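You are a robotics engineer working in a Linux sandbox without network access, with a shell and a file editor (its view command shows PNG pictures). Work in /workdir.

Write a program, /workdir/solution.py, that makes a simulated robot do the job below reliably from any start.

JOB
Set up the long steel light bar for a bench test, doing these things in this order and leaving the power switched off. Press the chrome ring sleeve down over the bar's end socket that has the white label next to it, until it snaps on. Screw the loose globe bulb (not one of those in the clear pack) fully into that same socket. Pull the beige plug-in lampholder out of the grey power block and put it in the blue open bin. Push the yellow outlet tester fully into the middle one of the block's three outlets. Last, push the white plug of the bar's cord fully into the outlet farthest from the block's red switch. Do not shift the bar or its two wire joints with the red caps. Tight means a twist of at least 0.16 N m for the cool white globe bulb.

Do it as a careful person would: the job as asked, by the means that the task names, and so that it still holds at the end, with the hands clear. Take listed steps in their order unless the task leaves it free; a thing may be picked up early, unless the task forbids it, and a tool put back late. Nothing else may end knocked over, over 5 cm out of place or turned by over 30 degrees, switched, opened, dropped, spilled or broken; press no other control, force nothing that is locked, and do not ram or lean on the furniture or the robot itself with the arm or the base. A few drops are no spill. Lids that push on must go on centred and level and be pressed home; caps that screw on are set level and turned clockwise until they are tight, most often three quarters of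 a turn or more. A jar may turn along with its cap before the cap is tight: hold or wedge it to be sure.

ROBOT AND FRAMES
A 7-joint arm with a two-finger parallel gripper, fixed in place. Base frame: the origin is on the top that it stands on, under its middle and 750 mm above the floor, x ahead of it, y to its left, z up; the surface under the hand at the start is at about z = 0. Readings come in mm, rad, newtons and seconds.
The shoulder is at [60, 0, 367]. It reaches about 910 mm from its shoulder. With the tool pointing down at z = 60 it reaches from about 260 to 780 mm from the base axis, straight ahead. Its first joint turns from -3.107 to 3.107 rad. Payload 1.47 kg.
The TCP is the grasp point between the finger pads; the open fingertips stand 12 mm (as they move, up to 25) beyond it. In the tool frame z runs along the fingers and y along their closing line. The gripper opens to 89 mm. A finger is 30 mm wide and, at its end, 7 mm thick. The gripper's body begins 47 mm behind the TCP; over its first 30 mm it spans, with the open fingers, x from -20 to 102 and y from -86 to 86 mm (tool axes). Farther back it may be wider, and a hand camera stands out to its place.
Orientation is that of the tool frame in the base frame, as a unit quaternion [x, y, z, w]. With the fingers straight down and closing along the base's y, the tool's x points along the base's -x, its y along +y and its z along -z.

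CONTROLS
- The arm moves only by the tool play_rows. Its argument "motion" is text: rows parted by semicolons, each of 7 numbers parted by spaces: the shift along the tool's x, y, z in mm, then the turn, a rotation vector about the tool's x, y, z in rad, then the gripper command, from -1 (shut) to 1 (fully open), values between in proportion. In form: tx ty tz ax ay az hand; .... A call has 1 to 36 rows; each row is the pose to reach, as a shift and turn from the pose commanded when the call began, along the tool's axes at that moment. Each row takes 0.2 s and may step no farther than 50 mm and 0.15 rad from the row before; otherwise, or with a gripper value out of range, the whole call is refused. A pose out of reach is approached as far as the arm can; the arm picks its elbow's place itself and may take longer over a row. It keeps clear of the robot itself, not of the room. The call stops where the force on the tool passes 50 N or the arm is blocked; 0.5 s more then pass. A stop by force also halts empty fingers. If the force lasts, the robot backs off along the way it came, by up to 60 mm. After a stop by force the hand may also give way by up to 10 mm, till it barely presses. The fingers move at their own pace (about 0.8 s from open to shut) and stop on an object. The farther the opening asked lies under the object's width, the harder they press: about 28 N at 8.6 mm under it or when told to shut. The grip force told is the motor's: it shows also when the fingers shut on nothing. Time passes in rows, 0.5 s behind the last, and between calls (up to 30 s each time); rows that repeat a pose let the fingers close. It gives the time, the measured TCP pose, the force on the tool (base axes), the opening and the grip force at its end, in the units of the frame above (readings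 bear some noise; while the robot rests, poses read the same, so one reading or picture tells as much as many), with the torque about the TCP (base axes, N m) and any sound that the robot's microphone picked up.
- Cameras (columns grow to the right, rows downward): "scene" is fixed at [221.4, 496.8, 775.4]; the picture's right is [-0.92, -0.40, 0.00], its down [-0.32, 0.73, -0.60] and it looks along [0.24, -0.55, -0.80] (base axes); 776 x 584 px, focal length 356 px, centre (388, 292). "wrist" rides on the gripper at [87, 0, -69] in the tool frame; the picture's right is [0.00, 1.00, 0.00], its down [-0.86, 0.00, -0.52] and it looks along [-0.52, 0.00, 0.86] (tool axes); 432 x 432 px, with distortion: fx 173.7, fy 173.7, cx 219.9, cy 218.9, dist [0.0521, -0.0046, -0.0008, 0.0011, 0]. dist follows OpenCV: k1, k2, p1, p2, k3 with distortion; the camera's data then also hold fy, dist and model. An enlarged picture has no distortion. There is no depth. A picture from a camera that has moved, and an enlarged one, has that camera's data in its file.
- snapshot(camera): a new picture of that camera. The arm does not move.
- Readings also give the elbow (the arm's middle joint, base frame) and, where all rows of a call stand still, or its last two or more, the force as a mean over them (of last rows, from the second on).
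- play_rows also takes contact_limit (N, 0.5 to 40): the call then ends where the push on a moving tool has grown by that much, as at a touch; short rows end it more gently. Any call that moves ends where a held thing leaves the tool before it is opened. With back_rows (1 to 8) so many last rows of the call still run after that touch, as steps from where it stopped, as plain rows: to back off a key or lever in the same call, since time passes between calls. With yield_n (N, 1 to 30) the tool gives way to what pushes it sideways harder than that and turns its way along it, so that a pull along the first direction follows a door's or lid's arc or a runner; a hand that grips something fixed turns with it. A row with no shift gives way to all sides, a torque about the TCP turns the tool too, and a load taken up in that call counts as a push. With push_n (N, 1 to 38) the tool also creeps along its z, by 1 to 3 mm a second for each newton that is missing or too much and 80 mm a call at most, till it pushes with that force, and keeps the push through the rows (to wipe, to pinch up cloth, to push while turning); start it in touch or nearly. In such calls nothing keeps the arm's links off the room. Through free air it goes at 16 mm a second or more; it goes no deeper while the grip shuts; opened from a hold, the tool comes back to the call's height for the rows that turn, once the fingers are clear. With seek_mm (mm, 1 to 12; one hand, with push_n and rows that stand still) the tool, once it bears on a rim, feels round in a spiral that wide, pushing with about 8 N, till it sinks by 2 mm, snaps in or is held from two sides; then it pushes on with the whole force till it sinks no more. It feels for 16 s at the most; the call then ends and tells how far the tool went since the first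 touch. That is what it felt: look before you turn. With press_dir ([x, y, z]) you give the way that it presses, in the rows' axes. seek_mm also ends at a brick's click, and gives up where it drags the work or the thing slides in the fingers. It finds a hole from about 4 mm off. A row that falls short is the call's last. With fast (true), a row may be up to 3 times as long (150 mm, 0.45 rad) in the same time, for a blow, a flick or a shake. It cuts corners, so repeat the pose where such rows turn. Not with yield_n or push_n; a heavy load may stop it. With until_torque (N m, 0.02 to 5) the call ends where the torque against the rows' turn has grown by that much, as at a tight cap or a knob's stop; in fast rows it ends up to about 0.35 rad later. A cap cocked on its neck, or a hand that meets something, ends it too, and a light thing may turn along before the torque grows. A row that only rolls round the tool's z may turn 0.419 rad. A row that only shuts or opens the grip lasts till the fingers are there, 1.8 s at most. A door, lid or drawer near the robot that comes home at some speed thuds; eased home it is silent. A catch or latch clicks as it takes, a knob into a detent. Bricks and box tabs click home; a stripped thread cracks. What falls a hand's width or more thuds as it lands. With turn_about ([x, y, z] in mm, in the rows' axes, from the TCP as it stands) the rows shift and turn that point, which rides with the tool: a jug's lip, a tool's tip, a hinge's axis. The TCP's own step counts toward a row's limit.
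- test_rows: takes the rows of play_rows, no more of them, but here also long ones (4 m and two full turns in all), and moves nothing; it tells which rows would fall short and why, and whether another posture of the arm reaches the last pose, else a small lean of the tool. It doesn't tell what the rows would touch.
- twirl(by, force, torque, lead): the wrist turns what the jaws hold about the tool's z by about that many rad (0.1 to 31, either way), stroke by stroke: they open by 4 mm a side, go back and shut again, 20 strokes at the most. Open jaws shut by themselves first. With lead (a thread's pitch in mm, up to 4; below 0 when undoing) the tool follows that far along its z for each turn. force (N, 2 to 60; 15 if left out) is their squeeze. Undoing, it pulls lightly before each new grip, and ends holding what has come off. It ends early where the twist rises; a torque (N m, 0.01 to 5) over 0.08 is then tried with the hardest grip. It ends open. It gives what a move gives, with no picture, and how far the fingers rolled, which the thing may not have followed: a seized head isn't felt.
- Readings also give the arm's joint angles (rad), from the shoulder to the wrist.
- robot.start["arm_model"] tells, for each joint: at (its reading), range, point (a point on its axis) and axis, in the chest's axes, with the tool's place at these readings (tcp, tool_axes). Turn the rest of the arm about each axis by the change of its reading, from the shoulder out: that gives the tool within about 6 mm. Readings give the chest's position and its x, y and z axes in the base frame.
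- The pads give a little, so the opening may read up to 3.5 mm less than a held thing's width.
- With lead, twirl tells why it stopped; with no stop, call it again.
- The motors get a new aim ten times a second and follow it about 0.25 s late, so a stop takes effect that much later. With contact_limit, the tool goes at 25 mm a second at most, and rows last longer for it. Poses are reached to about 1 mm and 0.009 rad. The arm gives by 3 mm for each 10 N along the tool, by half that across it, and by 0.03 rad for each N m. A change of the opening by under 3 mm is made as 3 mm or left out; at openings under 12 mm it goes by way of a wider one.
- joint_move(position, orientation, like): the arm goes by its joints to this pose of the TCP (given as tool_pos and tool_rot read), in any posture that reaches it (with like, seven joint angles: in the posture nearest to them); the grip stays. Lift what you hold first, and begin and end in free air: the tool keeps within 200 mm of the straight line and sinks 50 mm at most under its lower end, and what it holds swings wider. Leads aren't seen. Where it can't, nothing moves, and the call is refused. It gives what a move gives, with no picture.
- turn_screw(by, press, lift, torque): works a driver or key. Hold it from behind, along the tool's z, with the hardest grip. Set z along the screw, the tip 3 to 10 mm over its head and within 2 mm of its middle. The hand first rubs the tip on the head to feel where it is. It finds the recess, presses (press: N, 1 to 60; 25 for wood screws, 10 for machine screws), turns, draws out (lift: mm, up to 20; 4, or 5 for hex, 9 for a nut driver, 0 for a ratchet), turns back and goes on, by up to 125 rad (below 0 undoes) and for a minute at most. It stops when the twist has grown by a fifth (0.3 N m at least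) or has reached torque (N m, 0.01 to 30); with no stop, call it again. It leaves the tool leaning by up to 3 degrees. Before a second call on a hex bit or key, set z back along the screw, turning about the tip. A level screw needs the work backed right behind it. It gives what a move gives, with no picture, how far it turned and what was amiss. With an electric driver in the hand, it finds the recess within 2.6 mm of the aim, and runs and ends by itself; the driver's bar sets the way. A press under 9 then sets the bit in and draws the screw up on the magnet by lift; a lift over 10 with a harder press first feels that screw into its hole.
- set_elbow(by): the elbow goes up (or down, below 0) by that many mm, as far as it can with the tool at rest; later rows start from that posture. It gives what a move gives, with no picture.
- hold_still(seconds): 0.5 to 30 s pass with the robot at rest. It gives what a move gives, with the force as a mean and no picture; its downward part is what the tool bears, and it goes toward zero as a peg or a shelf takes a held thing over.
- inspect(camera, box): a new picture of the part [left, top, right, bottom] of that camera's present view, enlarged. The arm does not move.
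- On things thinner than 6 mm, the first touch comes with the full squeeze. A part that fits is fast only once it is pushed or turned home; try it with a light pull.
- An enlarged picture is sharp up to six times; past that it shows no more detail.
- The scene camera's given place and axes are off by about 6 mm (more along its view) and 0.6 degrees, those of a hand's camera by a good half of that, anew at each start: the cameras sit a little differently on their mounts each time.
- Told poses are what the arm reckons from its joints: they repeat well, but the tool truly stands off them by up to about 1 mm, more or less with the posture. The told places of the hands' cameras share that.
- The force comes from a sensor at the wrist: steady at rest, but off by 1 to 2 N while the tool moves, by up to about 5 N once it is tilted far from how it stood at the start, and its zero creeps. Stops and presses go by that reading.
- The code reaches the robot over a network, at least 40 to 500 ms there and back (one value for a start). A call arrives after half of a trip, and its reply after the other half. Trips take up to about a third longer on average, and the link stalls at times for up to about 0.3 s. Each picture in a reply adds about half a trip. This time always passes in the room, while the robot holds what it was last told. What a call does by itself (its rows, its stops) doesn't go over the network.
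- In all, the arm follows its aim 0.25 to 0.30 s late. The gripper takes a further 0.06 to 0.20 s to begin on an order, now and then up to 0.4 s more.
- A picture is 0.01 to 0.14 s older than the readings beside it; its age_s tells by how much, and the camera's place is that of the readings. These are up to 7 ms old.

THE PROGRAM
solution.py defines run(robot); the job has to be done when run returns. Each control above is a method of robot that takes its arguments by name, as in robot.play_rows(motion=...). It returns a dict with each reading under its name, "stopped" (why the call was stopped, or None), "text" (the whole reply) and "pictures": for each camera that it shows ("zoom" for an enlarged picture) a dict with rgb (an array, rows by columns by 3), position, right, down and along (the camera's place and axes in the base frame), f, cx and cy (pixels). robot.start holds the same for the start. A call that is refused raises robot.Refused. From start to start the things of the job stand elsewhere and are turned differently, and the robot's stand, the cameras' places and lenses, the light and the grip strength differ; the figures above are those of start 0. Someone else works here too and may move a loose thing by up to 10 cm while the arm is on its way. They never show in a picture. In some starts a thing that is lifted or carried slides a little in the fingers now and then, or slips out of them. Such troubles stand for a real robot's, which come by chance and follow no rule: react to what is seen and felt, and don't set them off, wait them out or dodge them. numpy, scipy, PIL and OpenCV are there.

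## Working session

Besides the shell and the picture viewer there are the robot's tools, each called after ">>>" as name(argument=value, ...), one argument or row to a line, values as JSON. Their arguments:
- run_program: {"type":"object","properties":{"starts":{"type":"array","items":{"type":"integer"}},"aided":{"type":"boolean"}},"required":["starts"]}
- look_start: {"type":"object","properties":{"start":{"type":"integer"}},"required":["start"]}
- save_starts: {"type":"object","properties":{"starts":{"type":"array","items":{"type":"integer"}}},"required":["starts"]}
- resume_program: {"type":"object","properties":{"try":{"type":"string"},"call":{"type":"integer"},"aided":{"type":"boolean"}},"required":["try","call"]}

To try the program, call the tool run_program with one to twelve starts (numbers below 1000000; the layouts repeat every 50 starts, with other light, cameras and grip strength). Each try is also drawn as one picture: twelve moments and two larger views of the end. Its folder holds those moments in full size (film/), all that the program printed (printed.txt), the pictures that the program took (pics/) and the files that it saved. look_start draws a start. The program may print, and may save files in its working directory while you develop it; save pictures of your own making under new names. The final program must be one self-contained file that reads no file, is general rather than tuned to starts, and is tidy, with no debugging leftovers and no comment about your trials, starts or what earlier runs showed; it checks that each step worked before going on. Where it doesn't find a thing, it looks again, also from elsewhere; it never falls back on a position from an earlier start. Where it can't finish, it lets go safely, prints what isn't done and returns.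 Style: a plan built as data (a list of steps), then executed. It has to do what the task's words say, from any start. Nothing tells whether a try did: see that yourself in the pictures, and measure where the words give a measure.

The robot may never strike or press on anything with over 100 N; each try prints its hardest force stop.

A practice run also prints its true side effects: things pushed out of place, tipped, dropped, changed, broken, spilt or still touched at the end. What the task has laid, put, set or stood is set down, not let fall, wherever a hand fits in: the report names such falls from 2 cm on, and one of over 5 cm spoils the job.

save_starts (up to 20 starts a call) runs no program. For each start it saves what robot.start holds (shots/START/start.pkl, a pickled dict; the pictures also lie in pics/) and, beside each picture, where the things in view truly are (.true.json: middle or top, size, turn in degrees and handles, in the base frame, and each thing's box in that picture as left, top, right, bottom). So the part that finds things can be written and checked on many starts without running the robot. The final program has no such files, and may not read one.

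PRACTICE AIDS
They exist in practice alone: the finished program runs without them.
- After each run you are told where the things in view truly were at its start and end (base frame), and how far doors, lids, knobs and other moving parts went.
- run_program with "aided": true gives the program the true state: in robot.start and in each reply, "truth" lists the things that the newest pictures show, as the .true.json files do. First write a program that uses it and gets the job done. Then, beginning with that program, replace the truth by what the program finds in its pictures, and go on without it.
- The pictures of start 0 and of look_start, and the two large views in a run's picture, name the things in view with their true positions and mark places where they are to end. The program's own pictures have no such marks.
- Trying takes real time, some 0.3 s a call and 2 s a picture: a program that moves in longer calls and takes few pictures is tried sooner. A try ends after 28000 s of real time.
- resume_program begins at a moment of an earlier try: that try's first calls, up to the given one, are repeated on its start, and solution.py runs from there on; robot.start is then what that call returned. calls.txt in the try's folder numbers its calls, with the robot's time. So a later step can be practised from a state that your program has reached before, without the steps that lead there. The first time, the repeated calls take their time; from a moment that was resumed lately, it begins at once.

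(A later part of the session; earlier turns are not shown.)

>>> run_program(
  starts=[104,202,207,201,205,208,213,217,222,231],
  aided=true,
)

```text
start 104: the program ran to its end; ended at 801 s after 528 calls; force stops 1, the hardest at 50 N; side effects: none; picture: runs/082_start104/film.png
truly, at the start (base frame, mm): fourth lampholder middle [279.0, 603.0, 17.0], turned to 0.0 degrees (shut -2.0, open 2.0); plug-in lampholder middle [240.0, 105.0, 53.0], turned -90.0 degrees; parts bin top [461.0, -30.0, 4.0], turned -8.0 degrees; outlet tester middle [329.0, 309.0, 14.0], turned -107.0 degrees; middle bench outlet middle [240.0, 155.0, 31.0], turned -90.0 degrees; extension cord plug middle [71.0, 720.0, 8.0], turned -91.0 degrees; left bench outlet middle [240.0, 205.0, 31.0], turned -90.0 degrees; battery cap middle [325.0, 223.0, 10.0], turned 99.0 degrees; cool white globe bulb middle [440.0, 450.0, 50.0], turned -90.0 degrees; voltage pen button middle [338.0, 136.0, 20.0], slid to -0.0 (shut 0.0, open 2.0); voltage pen middle [335.0, 150.0, 9.0], turned 99.0 degrees; test button middle [250.0, 66.0, 42.0], slid to -0.0 (shut 0.0, open 3.0); reset button middle [230.0, 66.0, 42.0], slid to -0.0 (shut 0.0, open 3.0); parts dish middle [590.0, 195.0, 21.0], turned -90.0 degrees; power block switch middle [240.0, 8.0, 44.0], turned to -12.0 degrees (shut -12.0, open 12.0); parts bin middle [461.0, -30.0, 38.0], turned -8.0 degrees
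truly, at the end (base frame, mm): plug-in lampholder middle [460.0, 17.0, 21.0], turned 61.0 degrees; parts bin top [461.0, -30.0, 4.0], turned -8.0 degrees; outlet tester middle [236.0, 155.0, 59.0], turned -90.0 degrees; middle bench outlet middle [240.0, 155.0, 31.0], turned -90.0 degrees; extension cord plug middle [240.0, 205.0, 49.0], turned -87.0 degrees; left bench outlet middle [240.0, 205.0, 31.0], turned -90.0 degrees; parts bin middle [461.0, -30.0, 38.0], turned -8.0 degrees; power block switch middle [240.0, 8.0, 44.0], turned to -12.0 degrees (shut -12.0, open 12.0); cross screwdriver middle [345.0, -75.0, 15.0], turned -84.0 degrees; dimmer knob middle [240.0, -63.0, 47.0], turned to 135.0 degrees (shut -135.0, open 135.0); test button middle [250.0, 66.0, 42.0], slid to -0.0 (shut 0.0, open 3.0); reset button middle [230.0, 66.0, 42.0], slid to -0.0 (shut 0.0, open 3.0); voltage pen middle [335.0, 150.0, 9.0], turned 99.0 degrees; cardboard bulb tray middle [605.0, -65.0, 14.0], turned -90.0 degrees; insulating tape middle [250.0, -172.0, 10.0], turned -90.0 degrees; battery cap middle [325.0, 223.0, 10.0], turned 99.0 degrees
truly, parts that move: fourth lampholder turns from -2 (shut) to 2 (open) degrees: 0 at the start, 0 to 0.7 on the way, 0.5 at the end; voltage pen button slides from 0 (shut) to 2 (open) mm: -0 at the start, -0 to -0 on the way, -0 at the end; test button slides from 0 (shut) to 3 (open) mm: -0 at the start, -0 to -0 on the way, -0 at the end; reset button slides from 0 (shut) to 3 (open) mm: -0 at the start, -0 to -0 on the way, -0 at the end; power block switch turns from -12 (shut) to 12 (open) degrees: -12 at the start, -12 to -12 on the way, -12 at the end; dimmer knob turns from -135 (shut) to 135 (open) degrees: 135 at the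 start, 135 to 135 on the way, 135 at the end; third lampholder turns from -2 (shut) to 2 (open) degrees: 0 at the start, 0 to 0 on the way, 0 at the end
While trying to push the tester into the middle outlet: the tester slipped out of the fingers.
The job is done.

start 202: the program ran to its end; ended at 762 s after 521 calls; force stops 0; side effects: none; picture: runs/082_start202/film.png
truly, at the start (base frame, mm): fourth lampholder middle [279.0, 603.0, 17.0], turned to 0.0 degrees (shut -2.0, open 2.0); plug-in lampholder middle [240.0, 105.0, 53.0], turned -90.0 degrees; parts bin top [423.0, 158.0, 4.0], turned 178.0 degrees; outlet tester middle [329.0, 309.0, 14.0], turned -107.0 degrees; middle bench outlet middle [240.0, 155.0, 31.0], turned -90.0 degrees; extension cord plug middle [71.0, 720.0, 8.0], turned -91.0 degrees; left bench outlet middle [240.0, 205.0, 31.0], turned -90.0 degrees; cool white globe bulb middle [440.0, 450.0, 50.0], turned -90.0 degrees; battery cap middle [325.0, 223.0, 10.0], turned 99.0 degrees; parts bin middle [423.0, 158.0, 38.0], turned 178.0 degrees; voltage pen middle [335.0, 150.0, 9.0], turned 99.0 degrees; mounting crossbar middle [375.0, 609.0, 1.0], turned -111.0 degrees; parts dish middle [590.0, 195.0, 21.0], turned -90.0 degrees; chrome socket sleeve middle [448.0, 677.0, 11.0], turned -90.0 degrees
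truly, at the end (base frame, mm): plug-in lampholder middle [409.0, 164.0, 21.0], turned -117.0 degrees; parts bin top [423.0, 158.0, 4.0], turned 178.0 degrees; outlet tester middle [236.0, 155.0, 59.0], turned -90.0 degrees; middle bench outlet middle [240.0, 155.0, 31.0], turned -90.0 degrees; extension cord plug middle [240.0, 205.0, 49.0], turned -90.0 degrees; left bench outlet middle [240.0, 205.0, 31.0], turned -90.0 degrees; power block switch middle [240.0, 8.0, 44.0], turned to -12.0 degrees (shut -12.0, open 12.0); cross screwdriver middle [345.0, -75.0, 15.0], turned -84.0 degrees; dimmer knob middle [240.0, -63.0, 47.0], turned to 135.0 degrees (shut -135.0, open 135.0); test button middle [250.0, 66.0, 42.0], slid to -0.0 (shut 0.0, open 3.0); reset button middle [230.0, 66.0, 42.0], slid to -0.0 (shut 0.0, open 3.0); parts bin middle [423.0, 158.0, 38.0], turned 178.0 degrees; voltage pen middle [335.0, 150.0, 9.0], turned 99.0 degrees; cardboard bulb tray middle [605.0, -65.0, 14.0], turned -90.0 degrees; insulating tape middle [250.0, -172.0, 10.0], turned -90.0 degrees; battery cap middle [325.0, 223.0, 10.0], turned 99.0 degrees
truly, parts that move: fourth lampholder turns from -2 (shut) to 2 (open) degrees: 0 at the start, 0 to 0.2 on the way, -0 at the end; power block switch turns from -12 (shut) to 12 (open) degrees: -12 at the start, -12 to -12 on the way, -12 at the end; dimmer knob turns from -135 (shut) to 135 (open) degrees: 135 at the start, 135 to 135 on the way, 135 at the end; test button slides from 0 (shut) to 3 (open) mm: -0 at the start, -0 to -0 on the way, -0 at the end; reset button slides from 0 (shut) to 3 (open) mm: -0 at the start, -0 to -0 on the way, -0 at the end; glass cleaner trigger turns from 0 (shut) to 20 (open) degrees: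 -0 at the start, -0 to -0 on the way, -0 at the end; voltage pen button slides from 0 (shut) to 2 (open) mm: -0 at the start, -0 to -0 on the way, -0 at the end; third lampholder turns from -2 (shut) to 2 (open) degrees: 0 at the start, 0 to 0 on the way, 0 at the end
The job is done.

start 207: the program ran to its end; ended at 762 s after 456 calls; force stops 1, the hardest at 50 N; side effects: none; picture: runs/082_start207/film.png
truly, at the start (base frame, mm): fourth lampholder middle [279.0, 153.0, 17.0], turned to 0.0 degrees (shut -2.0, open 2.0); plug-in lampholder middle [240.0, -345.0, 53.0], turned -90.0 degrees; parts bin top [463.0, -437.0, 4.0], turned 163.0 degrees; outlet tester middle [328.0, -141.0, 14.0], turned -107.0 degrees; middle bench outlet middle [240.0, -295.0, 31.0], turned -90.0 degrees; extension cord plug middle [71.0, 270.0, 8.0], turned -91.0 degrees; left bench outlet middle [240.0, -245.0, 31.0], turned -90.0 degrees; cool white globe bulb middle [440.0, 0.0, 50.0], turned -90.0 degrees; battery cap middle [324.0, -227.0, 10.0], turned 99.0 degrees; parts dish middle [590.0, -255.0, 21.0], turned -90.0 degrees; voltage pen button middle [338.0, -314.0, 20.0], slid to -0.0 (shut 0.0, open 2.0); voltage pen middle [335.0, -300.0, 9.0], turned 99.0 degrees; test button middle [250.0, -384.0, 42.0], slid to -0.0 (shut 0.0, open 3.0); parts bin middle [463.0, -437.0, 38.0], turned 163.0 degrees; mounting crossbar middle [375.0, 159.0, 1.0], turned -111.0 degrees; power block switch middle [240.0, -442.0, 44.0], turned to -12.0 degrees (shut -12.0, open 12.0)
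truly, at the end (base frame, mm): fourth lampholder middle [280.0, 153.0, 17.0], turned to -0.1 degrees (shut -2.0, open 2.0); plug-in lampholder middle [463.0, -441.0, 33.0], turned -47.0 degrees; outlet tester middle [237.0, -295.0, 60.0], turned -90.0 degrees; middle bench outlet middle [240.0, -295.0, 31.0], turned -90.0 degrees; extension cord plug middle [71.0, 259.0, 8.0], turned -92.0 degrees; left bench outlet middle [240.0, -245.0, 31.0], turned -90.0 degrees; neutral cord tail middle [180.0, 285.0, 3.0]; white wire splice middle [170.0, 335.0, 7.0], turned -151.0 degrees; extension cord middle [169.0, 197.0, 5.0]; wire nut middle [165.0, 344.0, 7.0], turned -151.0 degrees; split cord end middle [188.0, 238.0, 2.0], turned -90.0 degrees; live cord tail middle [197.0, 301.0, 3.0]; wire nut middle [178.0, 368.0, 7.0], turned -127.0 degrees; black wire splice middle [187.0, 362.0, 7.0], turned -127.0 degrees; white lead middle [243.0, 316.0, 30.0]; black lead middle [251.0, 312.0, 34.0]
truly, parts that move: fourth lampholder turns from -2 (shut) to 2 (open) degrees: 0 at the start, -0.1 to 0 on the way, -0.1 at the end; voltage pen button slides from 0 (shut) to 2 (open) mm: -0 at the start, -0 to -0 on the way, -0 at the end; test button slides from 0 (shut) to 3 (open) mm: -0 at the start, -0 to -0 on the way, -0 at the end; power block switch turns from -12 (shut) to 12 (open) degrees: -12 at the start, -12 to -12 on the way, -12 at the end; dimmer knob turns from -135 (shut) to 135 (open) degrees: 135 at the start, 135 to 135 on the way, 135 at the end; reset button slides from 0 (shut) to 3 (open) mm: -0 at the start, -0 to -0 on the way, -0 at the end; third lampholder turns from -2 (shut) to 2 (open) degrees: 0 at the start, 0 to 0 on the way, -0 at the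 end; desk lamp shade turns from 0 (shut) to 30 (open) degrees: -0 at the start, -0 to -0 on the way, -0 at the end
While trying to push the tester into the middle outlet: the tester slipped out of the fingers.
Looking again: the fingers did not shut on the plug.
Looking again: the fingers did not shut on the plug.
While trying to bring the plug across the bar: there is no way to reach it.
While trying to bring the plug across the bar: there is no way to reach it.
While trying to bring the plug across the bar: there is no way to reach it.
While trying to bring the plug across the bar: there is no way to reach it.
While trying to bring the plug across the bar: there is no way to reach it.
Not done: bring the plug across the bar; pay out slack cord; draw the cord halfway; pay out more cord; push the plug into the outlet farthest from the switch; leave the red caps where they were; take the hand away

start 201: the program ran to its end; ended at 738 s after 513 calls; force stops 0; side effects: none; picture: runs/082_start201/film.png
truly, at the start (base frame, mm): fourth lampholder middle [279.0, 203.0, 17.0], turned to 0.0 degrees (shut -2.0, open 2.0); plug-in lampholder middle [240.0, -295.0, 53.0], turned -90.0 degrees; parts bin top [466.0, -394.0, 4.0], turned 175.0 degrees; outlet tester middle [328.0, -91.0, 14.0], turned -107.0 degrees; middle bench outlet middle [240.0, -245.0, 31.0], turned -90.0 degrees; extension cord plug middle [71.0, 320.0, 8.0], turned -91.0 degrees; left bench outlet middle [240.0, -195.0, 31.0], turned -90.0 degrees; packed mirror middle [623.0, 357.0, 280.0], turned -90.0 degrees; chrome socket sleeve middle [448.0, 277.0, 11.0], turned -90.0 degrees; desk lamp shade middle [382.0, 556.0, 403.0], turned to -0.0 degrees (shut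 0.0, open 30.0); mounting crossbar middle [375.0, 209.0, 1.0], turned -111.0 degrees; black lead middle [251.0, 362.0, 34.0]; third lampholder middle [264.0, 347.0, 17.0], turned to 0.0 degrees (shut -2.0, open 2.0); desk lamp button middle [377.0, 579.0, 463.0], slid to -0.0 (shut 0.0, open 4.0); white lead middle [244.0, 366.0, 30.0]; cool white globe bulb middle [440.0, 50.0, 50.0], turned -90.0 degrees
truly, at the end (base frame, mm): plug-in lampholder middle [469.0, -397.0, 33.0], turned -31.0 degrees; parts bin top [466.0, -394.0, 4.0], turned 175.0 degrees; outlet tester middle [236.0, -245.0, 59.0], turned -90.0 degrees; middle bench outlet middle [240.0, -245.0, 31.0], turned -90.0 degrees; extension cord plug middle [239.0, -195.0, 49.0], turned -90.0 degrees; left bench outlet middle [240.0, -195.0, 31.0], turned -90.0 degrees; cool white globe bulb middle [279.0, 204.0, 66.0], turned -81.0 degrees; battery cap middle [324.0, -177.0, 10.0], turned 99.0 degrees; chrome socket sleeve middle [279.0, 204.0, 33.0], turned -90.0 degrees; mounting crossbar middle [375.0, 209.0, 1.0], turned -111.0 degrees; voltage pen middle [335.0, -250.0, 9.0], turned 99.0 degrees; insulation offcut middle [606.0, -188.0, 16.0], turned 108.0 degrees; parts dish middle [590.0, -205.0, 21.0], turned -90.0 degrees; insulation offcut middle [602.0, -215.0, 16.0], turned 108.0 degrees; packed mirror middle [623.0, 357.0, 280.0], turned -90.0 degrees; extension cord middle [170.0, 237.0, 16.0]
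truly, parts that move: fourth lampholder turns from -2 (shut) to 2 (open) degrees: 0 at the start, -0.1 to 0 on the way, -0.1 at the end; desk lamp shade turns from 0 (shut) to 30 (open) degrees: -0 at the start, -0 to -0 on the way, -0 at the end; third lampholder turns from -2 (shut) to 2 (open) degrees: 0 at the start, 0 to 0 on the way, 0 at the end; desk lamp button slides from 0 (shut) to 4 (open) mm: -0 at the start, -0 to -0 on the way, -0 at the end; test button slides from 0 (shut) to 3 (open) mm: -0 at the start, -0 to -0 on the way, -0 at the end; power block switch turns from -12 (shut) to 12 (open) degrees: -12 at the start, -12 to -12 on the way, -12 at the end; dimmer knob turns from -135 (shut) to 135 (open) degrees: 135 at the start, 135 to 135 on the way, 135 at the end; reset button slides from 0 (shut) to 3 (open) mm: -0 at the start, -0 to -0 on the way, -0 at the end
The job is done.

start 205: the program ran to its end; ended at 776 s after 517 calls; force stops 1, the hardest at 50 N; side effects: none; picture: runs/082_start205/film.png
truly, at the start (base frame, mm): fourth lampholder middle [279.0, 203.0, 17.0], turned to 0.0 degrees (shut -2.0, open 2.0); plug-in lampholder middle [240.0, -295.0, 53.0], turned -90.0 degrees; outlet tester middle [328.0, -91.0, 14.0], turned -107.0 degrees; middle bench outlet middle [240.0, -245.0, 31.0], turned -90.0 degrees; extension cord plug middle [71.0, 320.0, 8.0], turned -91.0 degrees; left bench outlet middle [240.0, -195.0, 31.0], turned -90.0 degrees; packed mirror middle [623.0, 357.0, 280.0], turned -90.0 degrees; chrome socket sleeve middle [448.0, 277.0, 11.0], turned -90.0 degrees; cool white globe bulb middle [440.0, 50.0, 50.0], turned -90.0 degrees; mounting crossbar middle [375.0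, 209.0, 1.0], turned -111.0 degrees; desk lamp shade middle [382.0, 556.0, 403.0], turned to -0.0 degrees (shut 0.0, open 30.0); black lead middle [251.0, 362.0, 34.0]; third lampholder middle [264.0, 347.0, 17.0], turned to 0.0 degrees (shut -2.0, open 2.0); white lead middle [244.0, 366.0, 30.0]; split cord end middle [188.0, 288.0, 2.0], turned -90.0 degrees; extension cord middle [169.0, 252.0, 5.0]
truly, at the end (base frame, mm): plug-in lampholder middle [468.0, -400.0, 33.0], turned -38.0 degrees; parts bin top [466.0, -406.0, 4.0], turned -8.0 degrees; outlet tester middle [236.0, -245.0, 59.0], turned -90.0 degrees; middle bench outlet middle [240.0, -245.0, 31.0], turned -90.0 degrees; extension cord plug middle [241.0, -195.0, 49.0], turned -90.0 degrees; left bench outlet middle [240.0, -195.0, 31.0], turned -90.0 degrees; cool white globe bulb middle [281.0, 204.0, 66.0], turned -84.0 degrees; battery cap middle [324.0, -177.0, 10.0], turned 99.0 degrees; chrome socket sleeve middle [281.0, 204.0, 33.0], turned -90.0 degrees; mounting crossbar middle [375.0, 209.0, 1.0], turned -111.0 degrees; voltage pen middle [335.0, -250.0, 9.0], turned 99.0 degrees; insulation offcut middle [580.0, -190.0, 16.0], turned 108.0 degrees; insulation offcut middle [572.0, -220.0, 16.0], turned 108.0 degrees; insulation offcut middle [606.0, -188.0, 16.0], turned 108.0 degrees; parts dish middle [590.0, -205.0, 21.0], turned -90.0 degrees; insulation offcut middle [602.0, -215.0, 16.0], turned 108.0 degrees
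truly, parts that move: fourth lampholder turns from -2 (shut) to 2 (open) degrees: 0 at the start, -0.2 to 0 on the way, -0.2 at the end; desk lamp shade turns from 0 (shut) to 30 (open) degrees: -0 at the start, -0 to -0 on the way, -0 at the end; third lampholder turns from -2 (shut) to 2 (open) degrees: 0 at the start, 0 to 0 on the way, -0 at the end; test button slides from 0 (shut) to 3 (open) mm: -0 at the start, -0 to -0 on the way, -0 at the end; power block switch turns from -12 (shut) to 12 (open) degrees: -12 at the start, -12 to -12 on the way, -12 at the end; dimmer knob turns from -135 (shut) to 135 (open) degrees: 135 at the start, 135 to 135 on the way, 135 at the end; reset button slides from 0 (shut) to 3 (open) mm: -0 at the start, -0 to -0 on the way, -0 at the end; voltage pen button slides from 0 (shut) to 2 (open) mm: -0 at the start, -0 to -0 on the way, -0 at the end
The job is done.

start 208: the program ran to its end; ended at 877 s after 525 calls; force stops 0; side effects: none; picture: runs/082_start208/film.png
truly, at the start (base frame, mm): fourth lampholder middle [279.0, 253.0, 17.0], turned to 0.0 degrees (shut -2.0, open 2.0); plug-in lampholder middle [240.0, -245.0, 53.0], turned -90.0 degrees; parts bin top [449.0, -215.0, 4.0], turned 179.0 degrees; outlet tester middle [328.0, -41.0, 14.0], turned -107.0 degrees; middle bench outlet middle [240.0, -195.0, 31.0], turned -90.0 degrees; extension cord plug middle [71.0, 370.0, 8.0], turned -91.0 degrees; left bench outlet middle [240.0, -145.0, 31.0], turned -90.0 degrees; cool white globe bulb middle [440.0, 100.0, 50.0], turned -90.0 degrees; battery cap middle [325.0, -127.0, 10.0], turned 99.0 degrees; mounting crossbar middle [375.0, 259.0, 1.0], turned -111.0 degrees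; packed mirror middle [623.0, 407.0, 280.0], turned -90.0 degrees
truly, at the end (base frame, mm): fourth lampholder middle [279.0, 253.0, 17.0], turned to -0.2 degrees (shut -2.0, open 2.0); plug-in lampholder middle [449.0, -219.0, 33.0], turned -32.0 degrees; parts bin top [449.0, -215.0, 4.0], turned 179.0 degrees; outlet tester middle [237.0, -195.0, 60.0], turned -90.0 degrees; middle bench outlet middle [240.0, -195.0, 31.0], turned -90.0 degrees; extension cord plug middle [239.0, -145.0, 49.0], turned -90.0 degrees; left bench outlet middle [240.0, -145.0, 31.0], turned -90.0 degrees; battery cap middle [325.0, -127.0, 10.0], turned 99.0 degrees; voltage pen middle [335.0, -200.0, 9.0], turned 99.0 degrees; parts bin middle [449.0, -215.0, 38.0], turned 179.0 degrees; cool white globe bulb middle [279.0, 253.0, 66.0], turned -80.0 degrees; insulation offcut middle [580.0, -140.0, 16.0], turned 108.0 degrees; insulation offcut middle [572.0, -170.0, 16.0], turned 108.0 degrees; insulation offcut middle [606.0, -138.0, 16.0], turned 108.0 degrees; parts dish middle [590.0, -155.0, 21.0], turned -90.0 degrees; chrome socket sleeve middle [279.0, 253.0, 33.0], turned -90.0 degrees
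truly, parts that move: fourth lampholder turns from -2 (shut) to 2 (open) degrees: 0 at the start, -0.2 to 0 on the way, -0.2 at the end; voltage pen button slides from 0 (shut) to 2 (open) mm: -0 at the start, -0 to -0 on the way, -0 at the end; test button slides from 0 (shut) to 3 (open) mm: -0 at the start, -0 to -0 on the way, -0 at the end; power block switch turns from -12 (shut) to 12 (open) degrees: -12 at the start, -12 to -12 on the way, -12 at the end; dimmer knob turns from -135 (shut) to 135 (open) degrees: 135 at the start, 135 to 135 on the way, 135 at the end; reset button slides from 0 (shut) to 3 (open) mm: -0 at the start, -0 to -0 on the way, -0 at the end; third lampholder turns from -2 (shut) to 2 (open) degrees: 0 at the start, 0 to 0 on the way, 0 at the end; second lampholder turns from -2 (shut) to 2 (open) degrees: -0 at the start, -0 to -0 on the way, -0 at the end
The job is done.

start 213: the program ran to its end; ended at 781 s after 524 calls; force stops 0; side effects: none; picture: runs/082_start213/film.png
truly, at the start (base frame, mm): fourth lampholder middle [279.0, 203.0, 17.0], turned to 0.0 degrees (shut -2.0, open 2.0); plug-in lampholder middle [240.0, -295.0, 53.0], turned -90.0 degrees; parts bin top [466.0, -541.0, 4.0], turned -175.0 degrees; outlet tester middle [328.0, -91.0, 14.0], turned -107.0 degrees; middle bench outlet middle [240.0, -245.0, 31.0], turned -90.0 degrees; extension cord plug middle [71.0, 320.0, 8.0], turned -91.0 degrees; left bench outlet middle [240.0, -195.0, 31.0], turned -90.0 degrees; voltage pen middle [335.0, -250.0, 9.0], turned 99.0 degrees; battery cap middle [325.0, -177.0, 10.0], turned 99.0 degrees; test button middle [250.0, -334.0, 42.0], slid to -0.0 (shut 0.0, open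 3.0); reset button middle [230.0, -334.0, 42.0], slid to -0.0 (shut 0.0, open 3.0); parts dish middle [590.0, -205.0, 21.0], turned -90.0 degrees; power block switch middle [240.0, -392.0, 44.0], turned to -12.0 degrees (shut -12.0, open 12.0); torch middle [484.0, -456.0, 702.0], turned -90.0 degrees; cool white globe bulb middle [440.0, 50.0, 50.0], turned -90.0 degrees; cross screwdriver middle [345.0, -475.0, 15.0], turned -84.0 degrees
truly, at the end (base frame, mm): plug-in lampholder middle [467.0, -544.0, 33.0], turned -26.0 degrees; parts bin top [466.0, -541.0, 4.0], turned -175.0 degrees; outlet tester middle [236.0, -245.0, 59.0], turned -90.0 degrees; middle bench outlet middle [240.0, -245.0, 31.0], turned -90.0 degrees; extension cord plug middle [239.0, -195.0, 49.0], turned -91.0 degrees; left bench outlet middle [240.0, -195.0, 31.0], turned -90.0 degrees; cool white globe bulb middle [280.0, 206.0, 66.0], turned -132.0 degrees; battery cap middle [325.0, -177.0, 10.0], turned 99.0 degrees; chrome socket sleeve middle [280.0, 206.0, 33.0], turned -91.0 degrees; mounting crossbar middle [375.0, 209.0, 1.0], turned -111.0 degrees; voltage pen middle [335.0, -250.0, 9.0], turned 99.0 degrees; insulation offcut middle [580.0, -190.0, 16.0], turned 108.0 degrees; insulation offcut middle [572.0, -220.0, 16.0], turned 108.0 degrees; insulation offcut middle [606.0, -188.0, 16.0], turned 108.0 degrees; parts dish middle [590.0, -205.0, 21.0], turned -90.0 degrees; insulation offcut middle [602.0, -215.0, 16.0], turned 108.0 degrees
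truly, parts that move: fourth lampholder turns from -2 (shut) to 2 (open) degrees: 0 at the start, -0.1 to 0 on the way, -0.1 at the end; test button slides from 0 (shut) to 3 (open) mm: -0 at the start, -0 to -0 on the way, -0 at the end; reset button slides from 0 (shut) to 3 (open) mm: -0 at the start, -0 to -0 on the way, -0 at the end; power block switch turns from -12 (shut) to 12 (open) degrees: -12 at the start, -12 to -12 on the way, -12 at the end; dimmer knob turns from -135 (shut) to 135 (open) degrees: 135 at the start, 135 to 135 on the way, 135 at the end; third lampholder turns from -2 (shut) to 2 (open) degrees: 0 at the start, 0 to 0 on the way, 0 at the end; desk lamp shade turns from 0 (shut) to 30 (open) degrees: -0 at the start, -0 to -0 on the way, -0 at the end; glass cleaner trigger turns from 0 (shut) to 20 (open) degrees: -0 at the start, -0 to -0 on the way, -0 at the end
The job is done.

start 217: the program ran to its end; ended at 667 s after 497 calls; force stops 8, the hardest at 65 N; side effects: none; picture: runs/082_start217/film.png
truly, at the start (base frame, mm): fourth lampholder middle [279.0, 603.0, 17.0], turned to 0.0 degrees (shut -2.0, open 2.0); plug-in lampholder middle [240.0, 105.0, 53.0], turned -90.0 degrees; parts bin top [480.0, -33.0, 4.0], turned 180.0 degrees; outlet tester middle [329.0, 309.0, 14.0], turned -107.0 degrees; middle bench outlet middle [240.0, 155.0, 31.0], turned -90.0 degrees; extension cord plug middle [71.0, 720.0, 8.0], turned -91.0 degrees; left bench outlet middle [240.0, 205.0, 31.0], turned -90.0 degrees; parts dish middle [590.0, 195.0, 21.0], turned -90.0 degrees; battery cap middle [325.0, 223.0, 10.0], turned 99.0 degrees; voltage pen button middle [338.0, 136.0, 20.0], slid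 to -0.0 (shut 0.0, open 2.0); cool white globe bulb middle [440.0, 450.0, 50.0], turned -90.0 degrees; voltage pen middle [335.0, 150.0, 9.0], turned 99.0 degrees; parts bin middle [480.0, -33.0, 38.0], turned 180.0 degrees; power block switch middle [240.0, 8.0, 44.0], turned to -12.0 degrees (shut -12.0, open 12.0); cardboard bulb tray middle [605.0, -65.0, 14.0], turned -90.0 degrees; cross screwdriver middle [345.0, -75.0, 15.0], turned -84.0 degrees
truly, at the end (base frame, mm): plug-in lampholder middle [468.0, -24.0, 22.0], turned -117.0 degrees; parts bin top [480.0, -33.0, 4.0], turned -180.0 degrees; outlet tester middle [238.0, 155.0, 63.0], turned -90.0 degrees; middle bench outlet middle [240.0, 155.0, 31.0], turned -90.0 degrees; extension cord plug middle [71.0, 720.0, 8.0], turned -90.0 degrees; left bench outlet middle [240.0, 205.0, 31.0], turned -90.0 degrees; reset button middle [230.0, 66.0, 42.0], slid to -0.0 (shut 0.0, open 3.0); test button middle [250.0, 66.0, 42.0], slid to -0.0 (shut 0.0, open 3.0); voltage pen button middle [338.0, 136.0, 20.0], slid to -0.0 (shut 0.0, open 2.0); power block switch middle [240.0, 8.0, 44.0], turned to -12.0 degrees (shut -12.0, open 12.0); voltage pen middle [335.0, 150.0, 9.0], turned 99.0 degrees; battery cap middle [325.0, 223.0, 10.0], turned 99.0 degrees; dimmer knob middle [240.0, -63.0, 47.0], turned to 135.0 degrees (shut -135.0, open 135.0); cross screwdriver middle [345.0, -75.0, 15.0], turned -84.0 degrees; pliers middle [183.0, -99.0, 8.0], turned 88.0 degrees; parts bin middle [480.0, -33.0, 38.0], turned -180.0 degrees
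truly, parts that move: fourth lampholder turns from -2 (shut) to 2 (open) degrees: 0 at the start, 0 to 1.2 on the way, 1 at the end; voltage pen button slides from 0 (shut) to 2 (open) mm: -0 at the start, -0 to -0 on the way, -0 at the end; power block switch turns from -12 (shut) to 12 (open) degrees: -12 at the start, -12 to -12 on the way, -12 at the end; dimmer knob turns from -135 (shut) to 135 (open) degrees: 135 at the start, 135 to 135 on the way, 135 at the end; test button slides from 0 (shut) to 3 (open) mm: -0 at the start, -0 to -0 on the way, -0 at the end; reset button slides from 0 (shut) to 3 (open) mm: -0 at the start, -0 to -0 on the way, -0 at the end; glass cleaner trigger turns from 0 (shut) to 20 (open) degrees: -0 at the start, -0 to -0 on the way, -0 at the end; third lampholder turns from -2 (shut) to 2 (open) degrees: 0 at the start, 0 to 0 on the way, 0 at the end
While trying to push the tester into the middle outlet: the tester did not snap in.
While trying to push the tester into the middle outlet: the tester did not snap in.
While trying to push the tester into the middle outlet: the tester did not snap in.
While trying to push the tester into the middle outlet: the tester did not snap in.
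While trying to push the tester into the middle outlet: the tester did not snap in.
While trying to push the tester into the middle outlet: the tester did not snap in.
While trying to push the tester into the middle outlet: the tester did not snap in.
While trying to push the tester into the middle outlet: the tester did not snap in.
Not done: push the tester into the middle outlet; note where the red caps lie; bring the plug across the bar; pay out slack cord; draw the cord halfway; pay out more cord; push the plug into the outlet farthest from the switch; leave the red caps where they were; take the hand away

start 222: the program ran to its end; ended at 1284 s after 780 calls; force stops 6, the hardest at 67 N; side effects: none; picture: runs/082_start222/film.png
truly, at the start (base frame, mm): fourth lampholder middle [279.0, 203.0, 17.0], turned to 0.0 degrees (shut -2.0, open 2.0); plug-in lampholder middle [240.0, -295.0, 53.0], turned -90.0 degrees; outlet tester middle [328.0, -91.0, 14.0], turned -107.0 degrees; middle bench outlet middle [240.0, -245.0, 31.0], turned -90.0 degrees; extension cord plug middle [71.0, 320.0, 8.0], turned -91.0 degrees; left bench outlet middle [240.0, -195.0, 31.0], turned -90.0 degrees; packed mirror middle [623.0, 357.0, 280.0], turned -90.0 degrees; desk lamp shade middle [382.0, 556.0, 403.0], turned to -0.0 degrees (shut 0.0, open 30.0); chrome socket sleeve middle [448.0, 277.0, 11.0], turned -90.0 degrees; mounting crossbar middle [375.0, 209.0, 1.0], turned -111.0 degrees; cool white globe bulb middle [440.0, 50.0, 50.0], turned -90.0 degrees; black lead middle [251.0, 362.0, 34.0]; third lampholder middle [264.0, 347.0, 17.0], turned to 0.0 degrees (shut -2.0, open 2.0); white lead middle [244.0, 366.0, 30.0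]; vanity light bar middle [257.0, 419.0, 10.0], turned -84.0 degrees; split cord end middle [188.0, 288.0, 2.0], turned -90.0 degrees
truly, at the end (base frame, mm): plug-in lampholder middle [445.0, -317.0, 33.0], turned -25.0 degrees; parts bin top [445.0, -324.0, 4.0], turned 5.0 degrees; outlet tester middle [237.0, -245.0, 60.0], turned -90.0 degrees; middle bench outlet middle [240.0, -245.0, 31.0], turned -90.0 degrees; extension cord plug middle [239.0, -195.0, 49.0], turned -92.0 degrees; left bench outlet middle [240.0, -195.0, 31.0], turned -90.0 degrees; cool white globe bulb middle [281.0, 205.0, 66.0], turned -82.0 degrees; battery cap middle [324.0, -177.0, 10.0], turned 99.0 degrees; chrome socket sleeve middle [281.0, 205.0, 33.0], turned -90.0 degrees; mounting crossbar middle [375.0, 209.0, 1.0], turned -111.0 degrees; voltage pen middle [335.0, -250.0, 9.0], turned 99.0 degrees; insulation offcut middle [580.0, -190.0, 16.0], turned 108.0 degrees; insulation offcut middle [572.0, -220.0, 16.0], turned 108.0 degrees; insulation offcut middle [606.0, -188.0, 16.0], turned 108.0 degrees; parts dish middle [590.0, -205.0, 21.0], turned -90.0 degrees; insulation offcut middle [602.0, -215.0, 16.0], turned 108.0 degrees
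truly, parts that move: fourth lampholder turns from -2 (shut) to 2 (open) degrees: 0 at the start, -0.1 to 0 on the way, -0.1 at the end; desk lamp shade turns from 0 (shut) to 30 (open) degrees: -0 at the start, -0 to -0 on the way, -0 at the end; third lampholder turns from -2 (shut) to 2 (open) degrees: 0 at the start, 0 to 0 on the way, -0 at the end; test button slides from 0 (shut) to 3 (open) mm: -0 at the start, -0 to -0 on the way, -0 at the end; power block switch turns from -12 (shut) to 12 (open) degrees: -12 at the start, -12 to -12 on the way, -12 at the end; dimmer knob turns from -135 (shut) to 135 (open) degrees: 135 at the start, 135 to 135 on the way, 135 at the end; reset button slides from 0 (shut) to 3 (open) mm: -0 at the start, -0 to -0 on the way, -0 at the end; voltage pen button slides from 0 (shut) to 2 (open) mm: -0 at the start, -0 to -0 on the way, -0 at the end
While trying to push the tester into the middle outlet: the tester slipped out of the fingers.
While trying to push the tester into the middle outlet: the tester slipped out of the fingers.
Looking again: the tester is no longer where it was.
While trying to push the tester into the middle outlet: the tester did not snap in.
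While trying to push the tester into the middle outlet: the tester did not snap in.
While trying to push the tester into the middle outlet: the tester did not snap in.
While trying to push the tester into the middle outlet: the tester did not snap in.
While trying to push the tester into the middle outlet: the tester did not snap in.
The job is done.

start 231: the program ran to its end; ended at 874 s after 573 calls; force stops 1, the hardest at 50 N; side effects: none; picture: runs/082_start231/film.png
truly, at the start (base frame, mm): fourth lampholder middle [279.0, 153.0, 17.0], turned to 0.0 degrees (shut -2.0, open 2.0); plug-in lampholder middle [240.0, -345.0, 53.0], turned -90.0 degrees; parts bin top [464.0, -450.0, 4.0], turned 178.0 degrees; outlet tester middle [328.0, -141.0, 14.0], turned -107.0 degrees; middle bench outlet middle [240.0, -295.0, 31.0], turned -90.0 degrees; extension cord plug middle [71.0, 270.0, 8.0], turned -91.0 degrees; left bench outlet middle [240.0, -245.0, 31.0], turned -90.0 degrees; packed mirror middle [623.0, 307.0, 280.0], turned -90.0 degrees; chrome socket sleeve middle [448.0, 227.0, 11.0], turned -90.0 degrees; desk lamp shade middle [382.0, 506.0, 403.0], turned to -0.0 degrees (shut 0.0, open 30.0); mounting crossbar middle [375.0, 159.0, 1.0], turned -111.0 degrees; cool white globe bulb middle [440.0, 0.0, 50.0], turned -90.0 degrees; desk lamp button middle [377.0, 529.0, 463.0], slid to -0.0 (shut 0.0, open 4.0); black lead middle [251.0, 312.0, 34.0]; third lampholder middle [264.0, 297.0, 17.0], turned to 0.0 degrees (shut -2.0, open 2.0); white lead middle [244.0, 316.0, 30.0]
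truly, at the end (base frame, mm): plug-in lampholder middle [464.0, -454.0, 33.0], turned -32.0 degrees; parts bin top [464.0, -450.0, 4.0], turned 178.0 degrees; outlet tester middle [237.0, -295.0, 60.0], turned -90.0 degrees; middle bench outlet middle [240.0, -295.0, 31.0], turned -90.0 degrees; extension cord plug middle [240.0, -245.0, 49.0], turned -93.0 degrees; left bench outlet middle [240.0, -245.0, 31.0], turned -90.0 degrees; cool white globe bulb middle [281.0, 154.0, 66.0], turned -81.0 degrees; chrome socket sleeve middle [281.0, 154.0, 33.0], turned -90.0 degrees; mounting crossbar middle [375.0, 159.0, 1.0], turned -111.0 degrees; battery cap middle [324.0, -227.0, 10.0], turned 99.0 degrees; packed mirror middle [623.0, 307.0, 280.0], turned -90.0 degrees; extension cord middle [168.0, 188.0, 15.0]; voltage pen middle [335.0, -300.0, 9.0], turned 99.0 degrees; insulation offcut middle [606.0, -238.0, 16.0], turned 108.0 degrees; third lampholder middle [266.0, 298.0, 17.0], turned to 0.0 degrees (shut -2.0, open 2.0); insulation offcut middle [572.0, -270.0, 16.0], turned 108.0 degrees
truly, parts that move: fourth lampholder turns from -2 (shut) to 2 (open) degrees: 0 at the start, -0.1 to 0 on the way, -0.1 at the end; desk lamp shade turns from 0 (shut) to 30 (open) degrees: -0 at the start, -0 to -0 on the way, -0 at the end; desk lamp button slides from 0 (shut) to 4 (open) mm: -0 at the start, -0 to -0 on the way, -0 at the end; third lampholder turns from -2 (shut) to 2 (open) degrees: 0 at the start, 0 to 0 on the way, 0 at the end; test button slides from 0 (shut) to 3 (open) mm: -0 at the start, -0 to -0 on the way, -0 at the end; power block switch turns from -12 (shut) to 12 (open) degrees: -12 at the start, -12 to -12 on the way, -12 at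 the end; dimmer knob turns from -135 (shut) to 135 (open) degrees: 135 at the start, 135 to 135 on the way, 135 at the end; reset button slides from 0 (shut) to 3 (open) mm: -0 at the start, -0 to -0 on the way, -0 at the end
While trying to push the tester into the middle outlet: the tester slipped out of the fingers.
The job is done.
```

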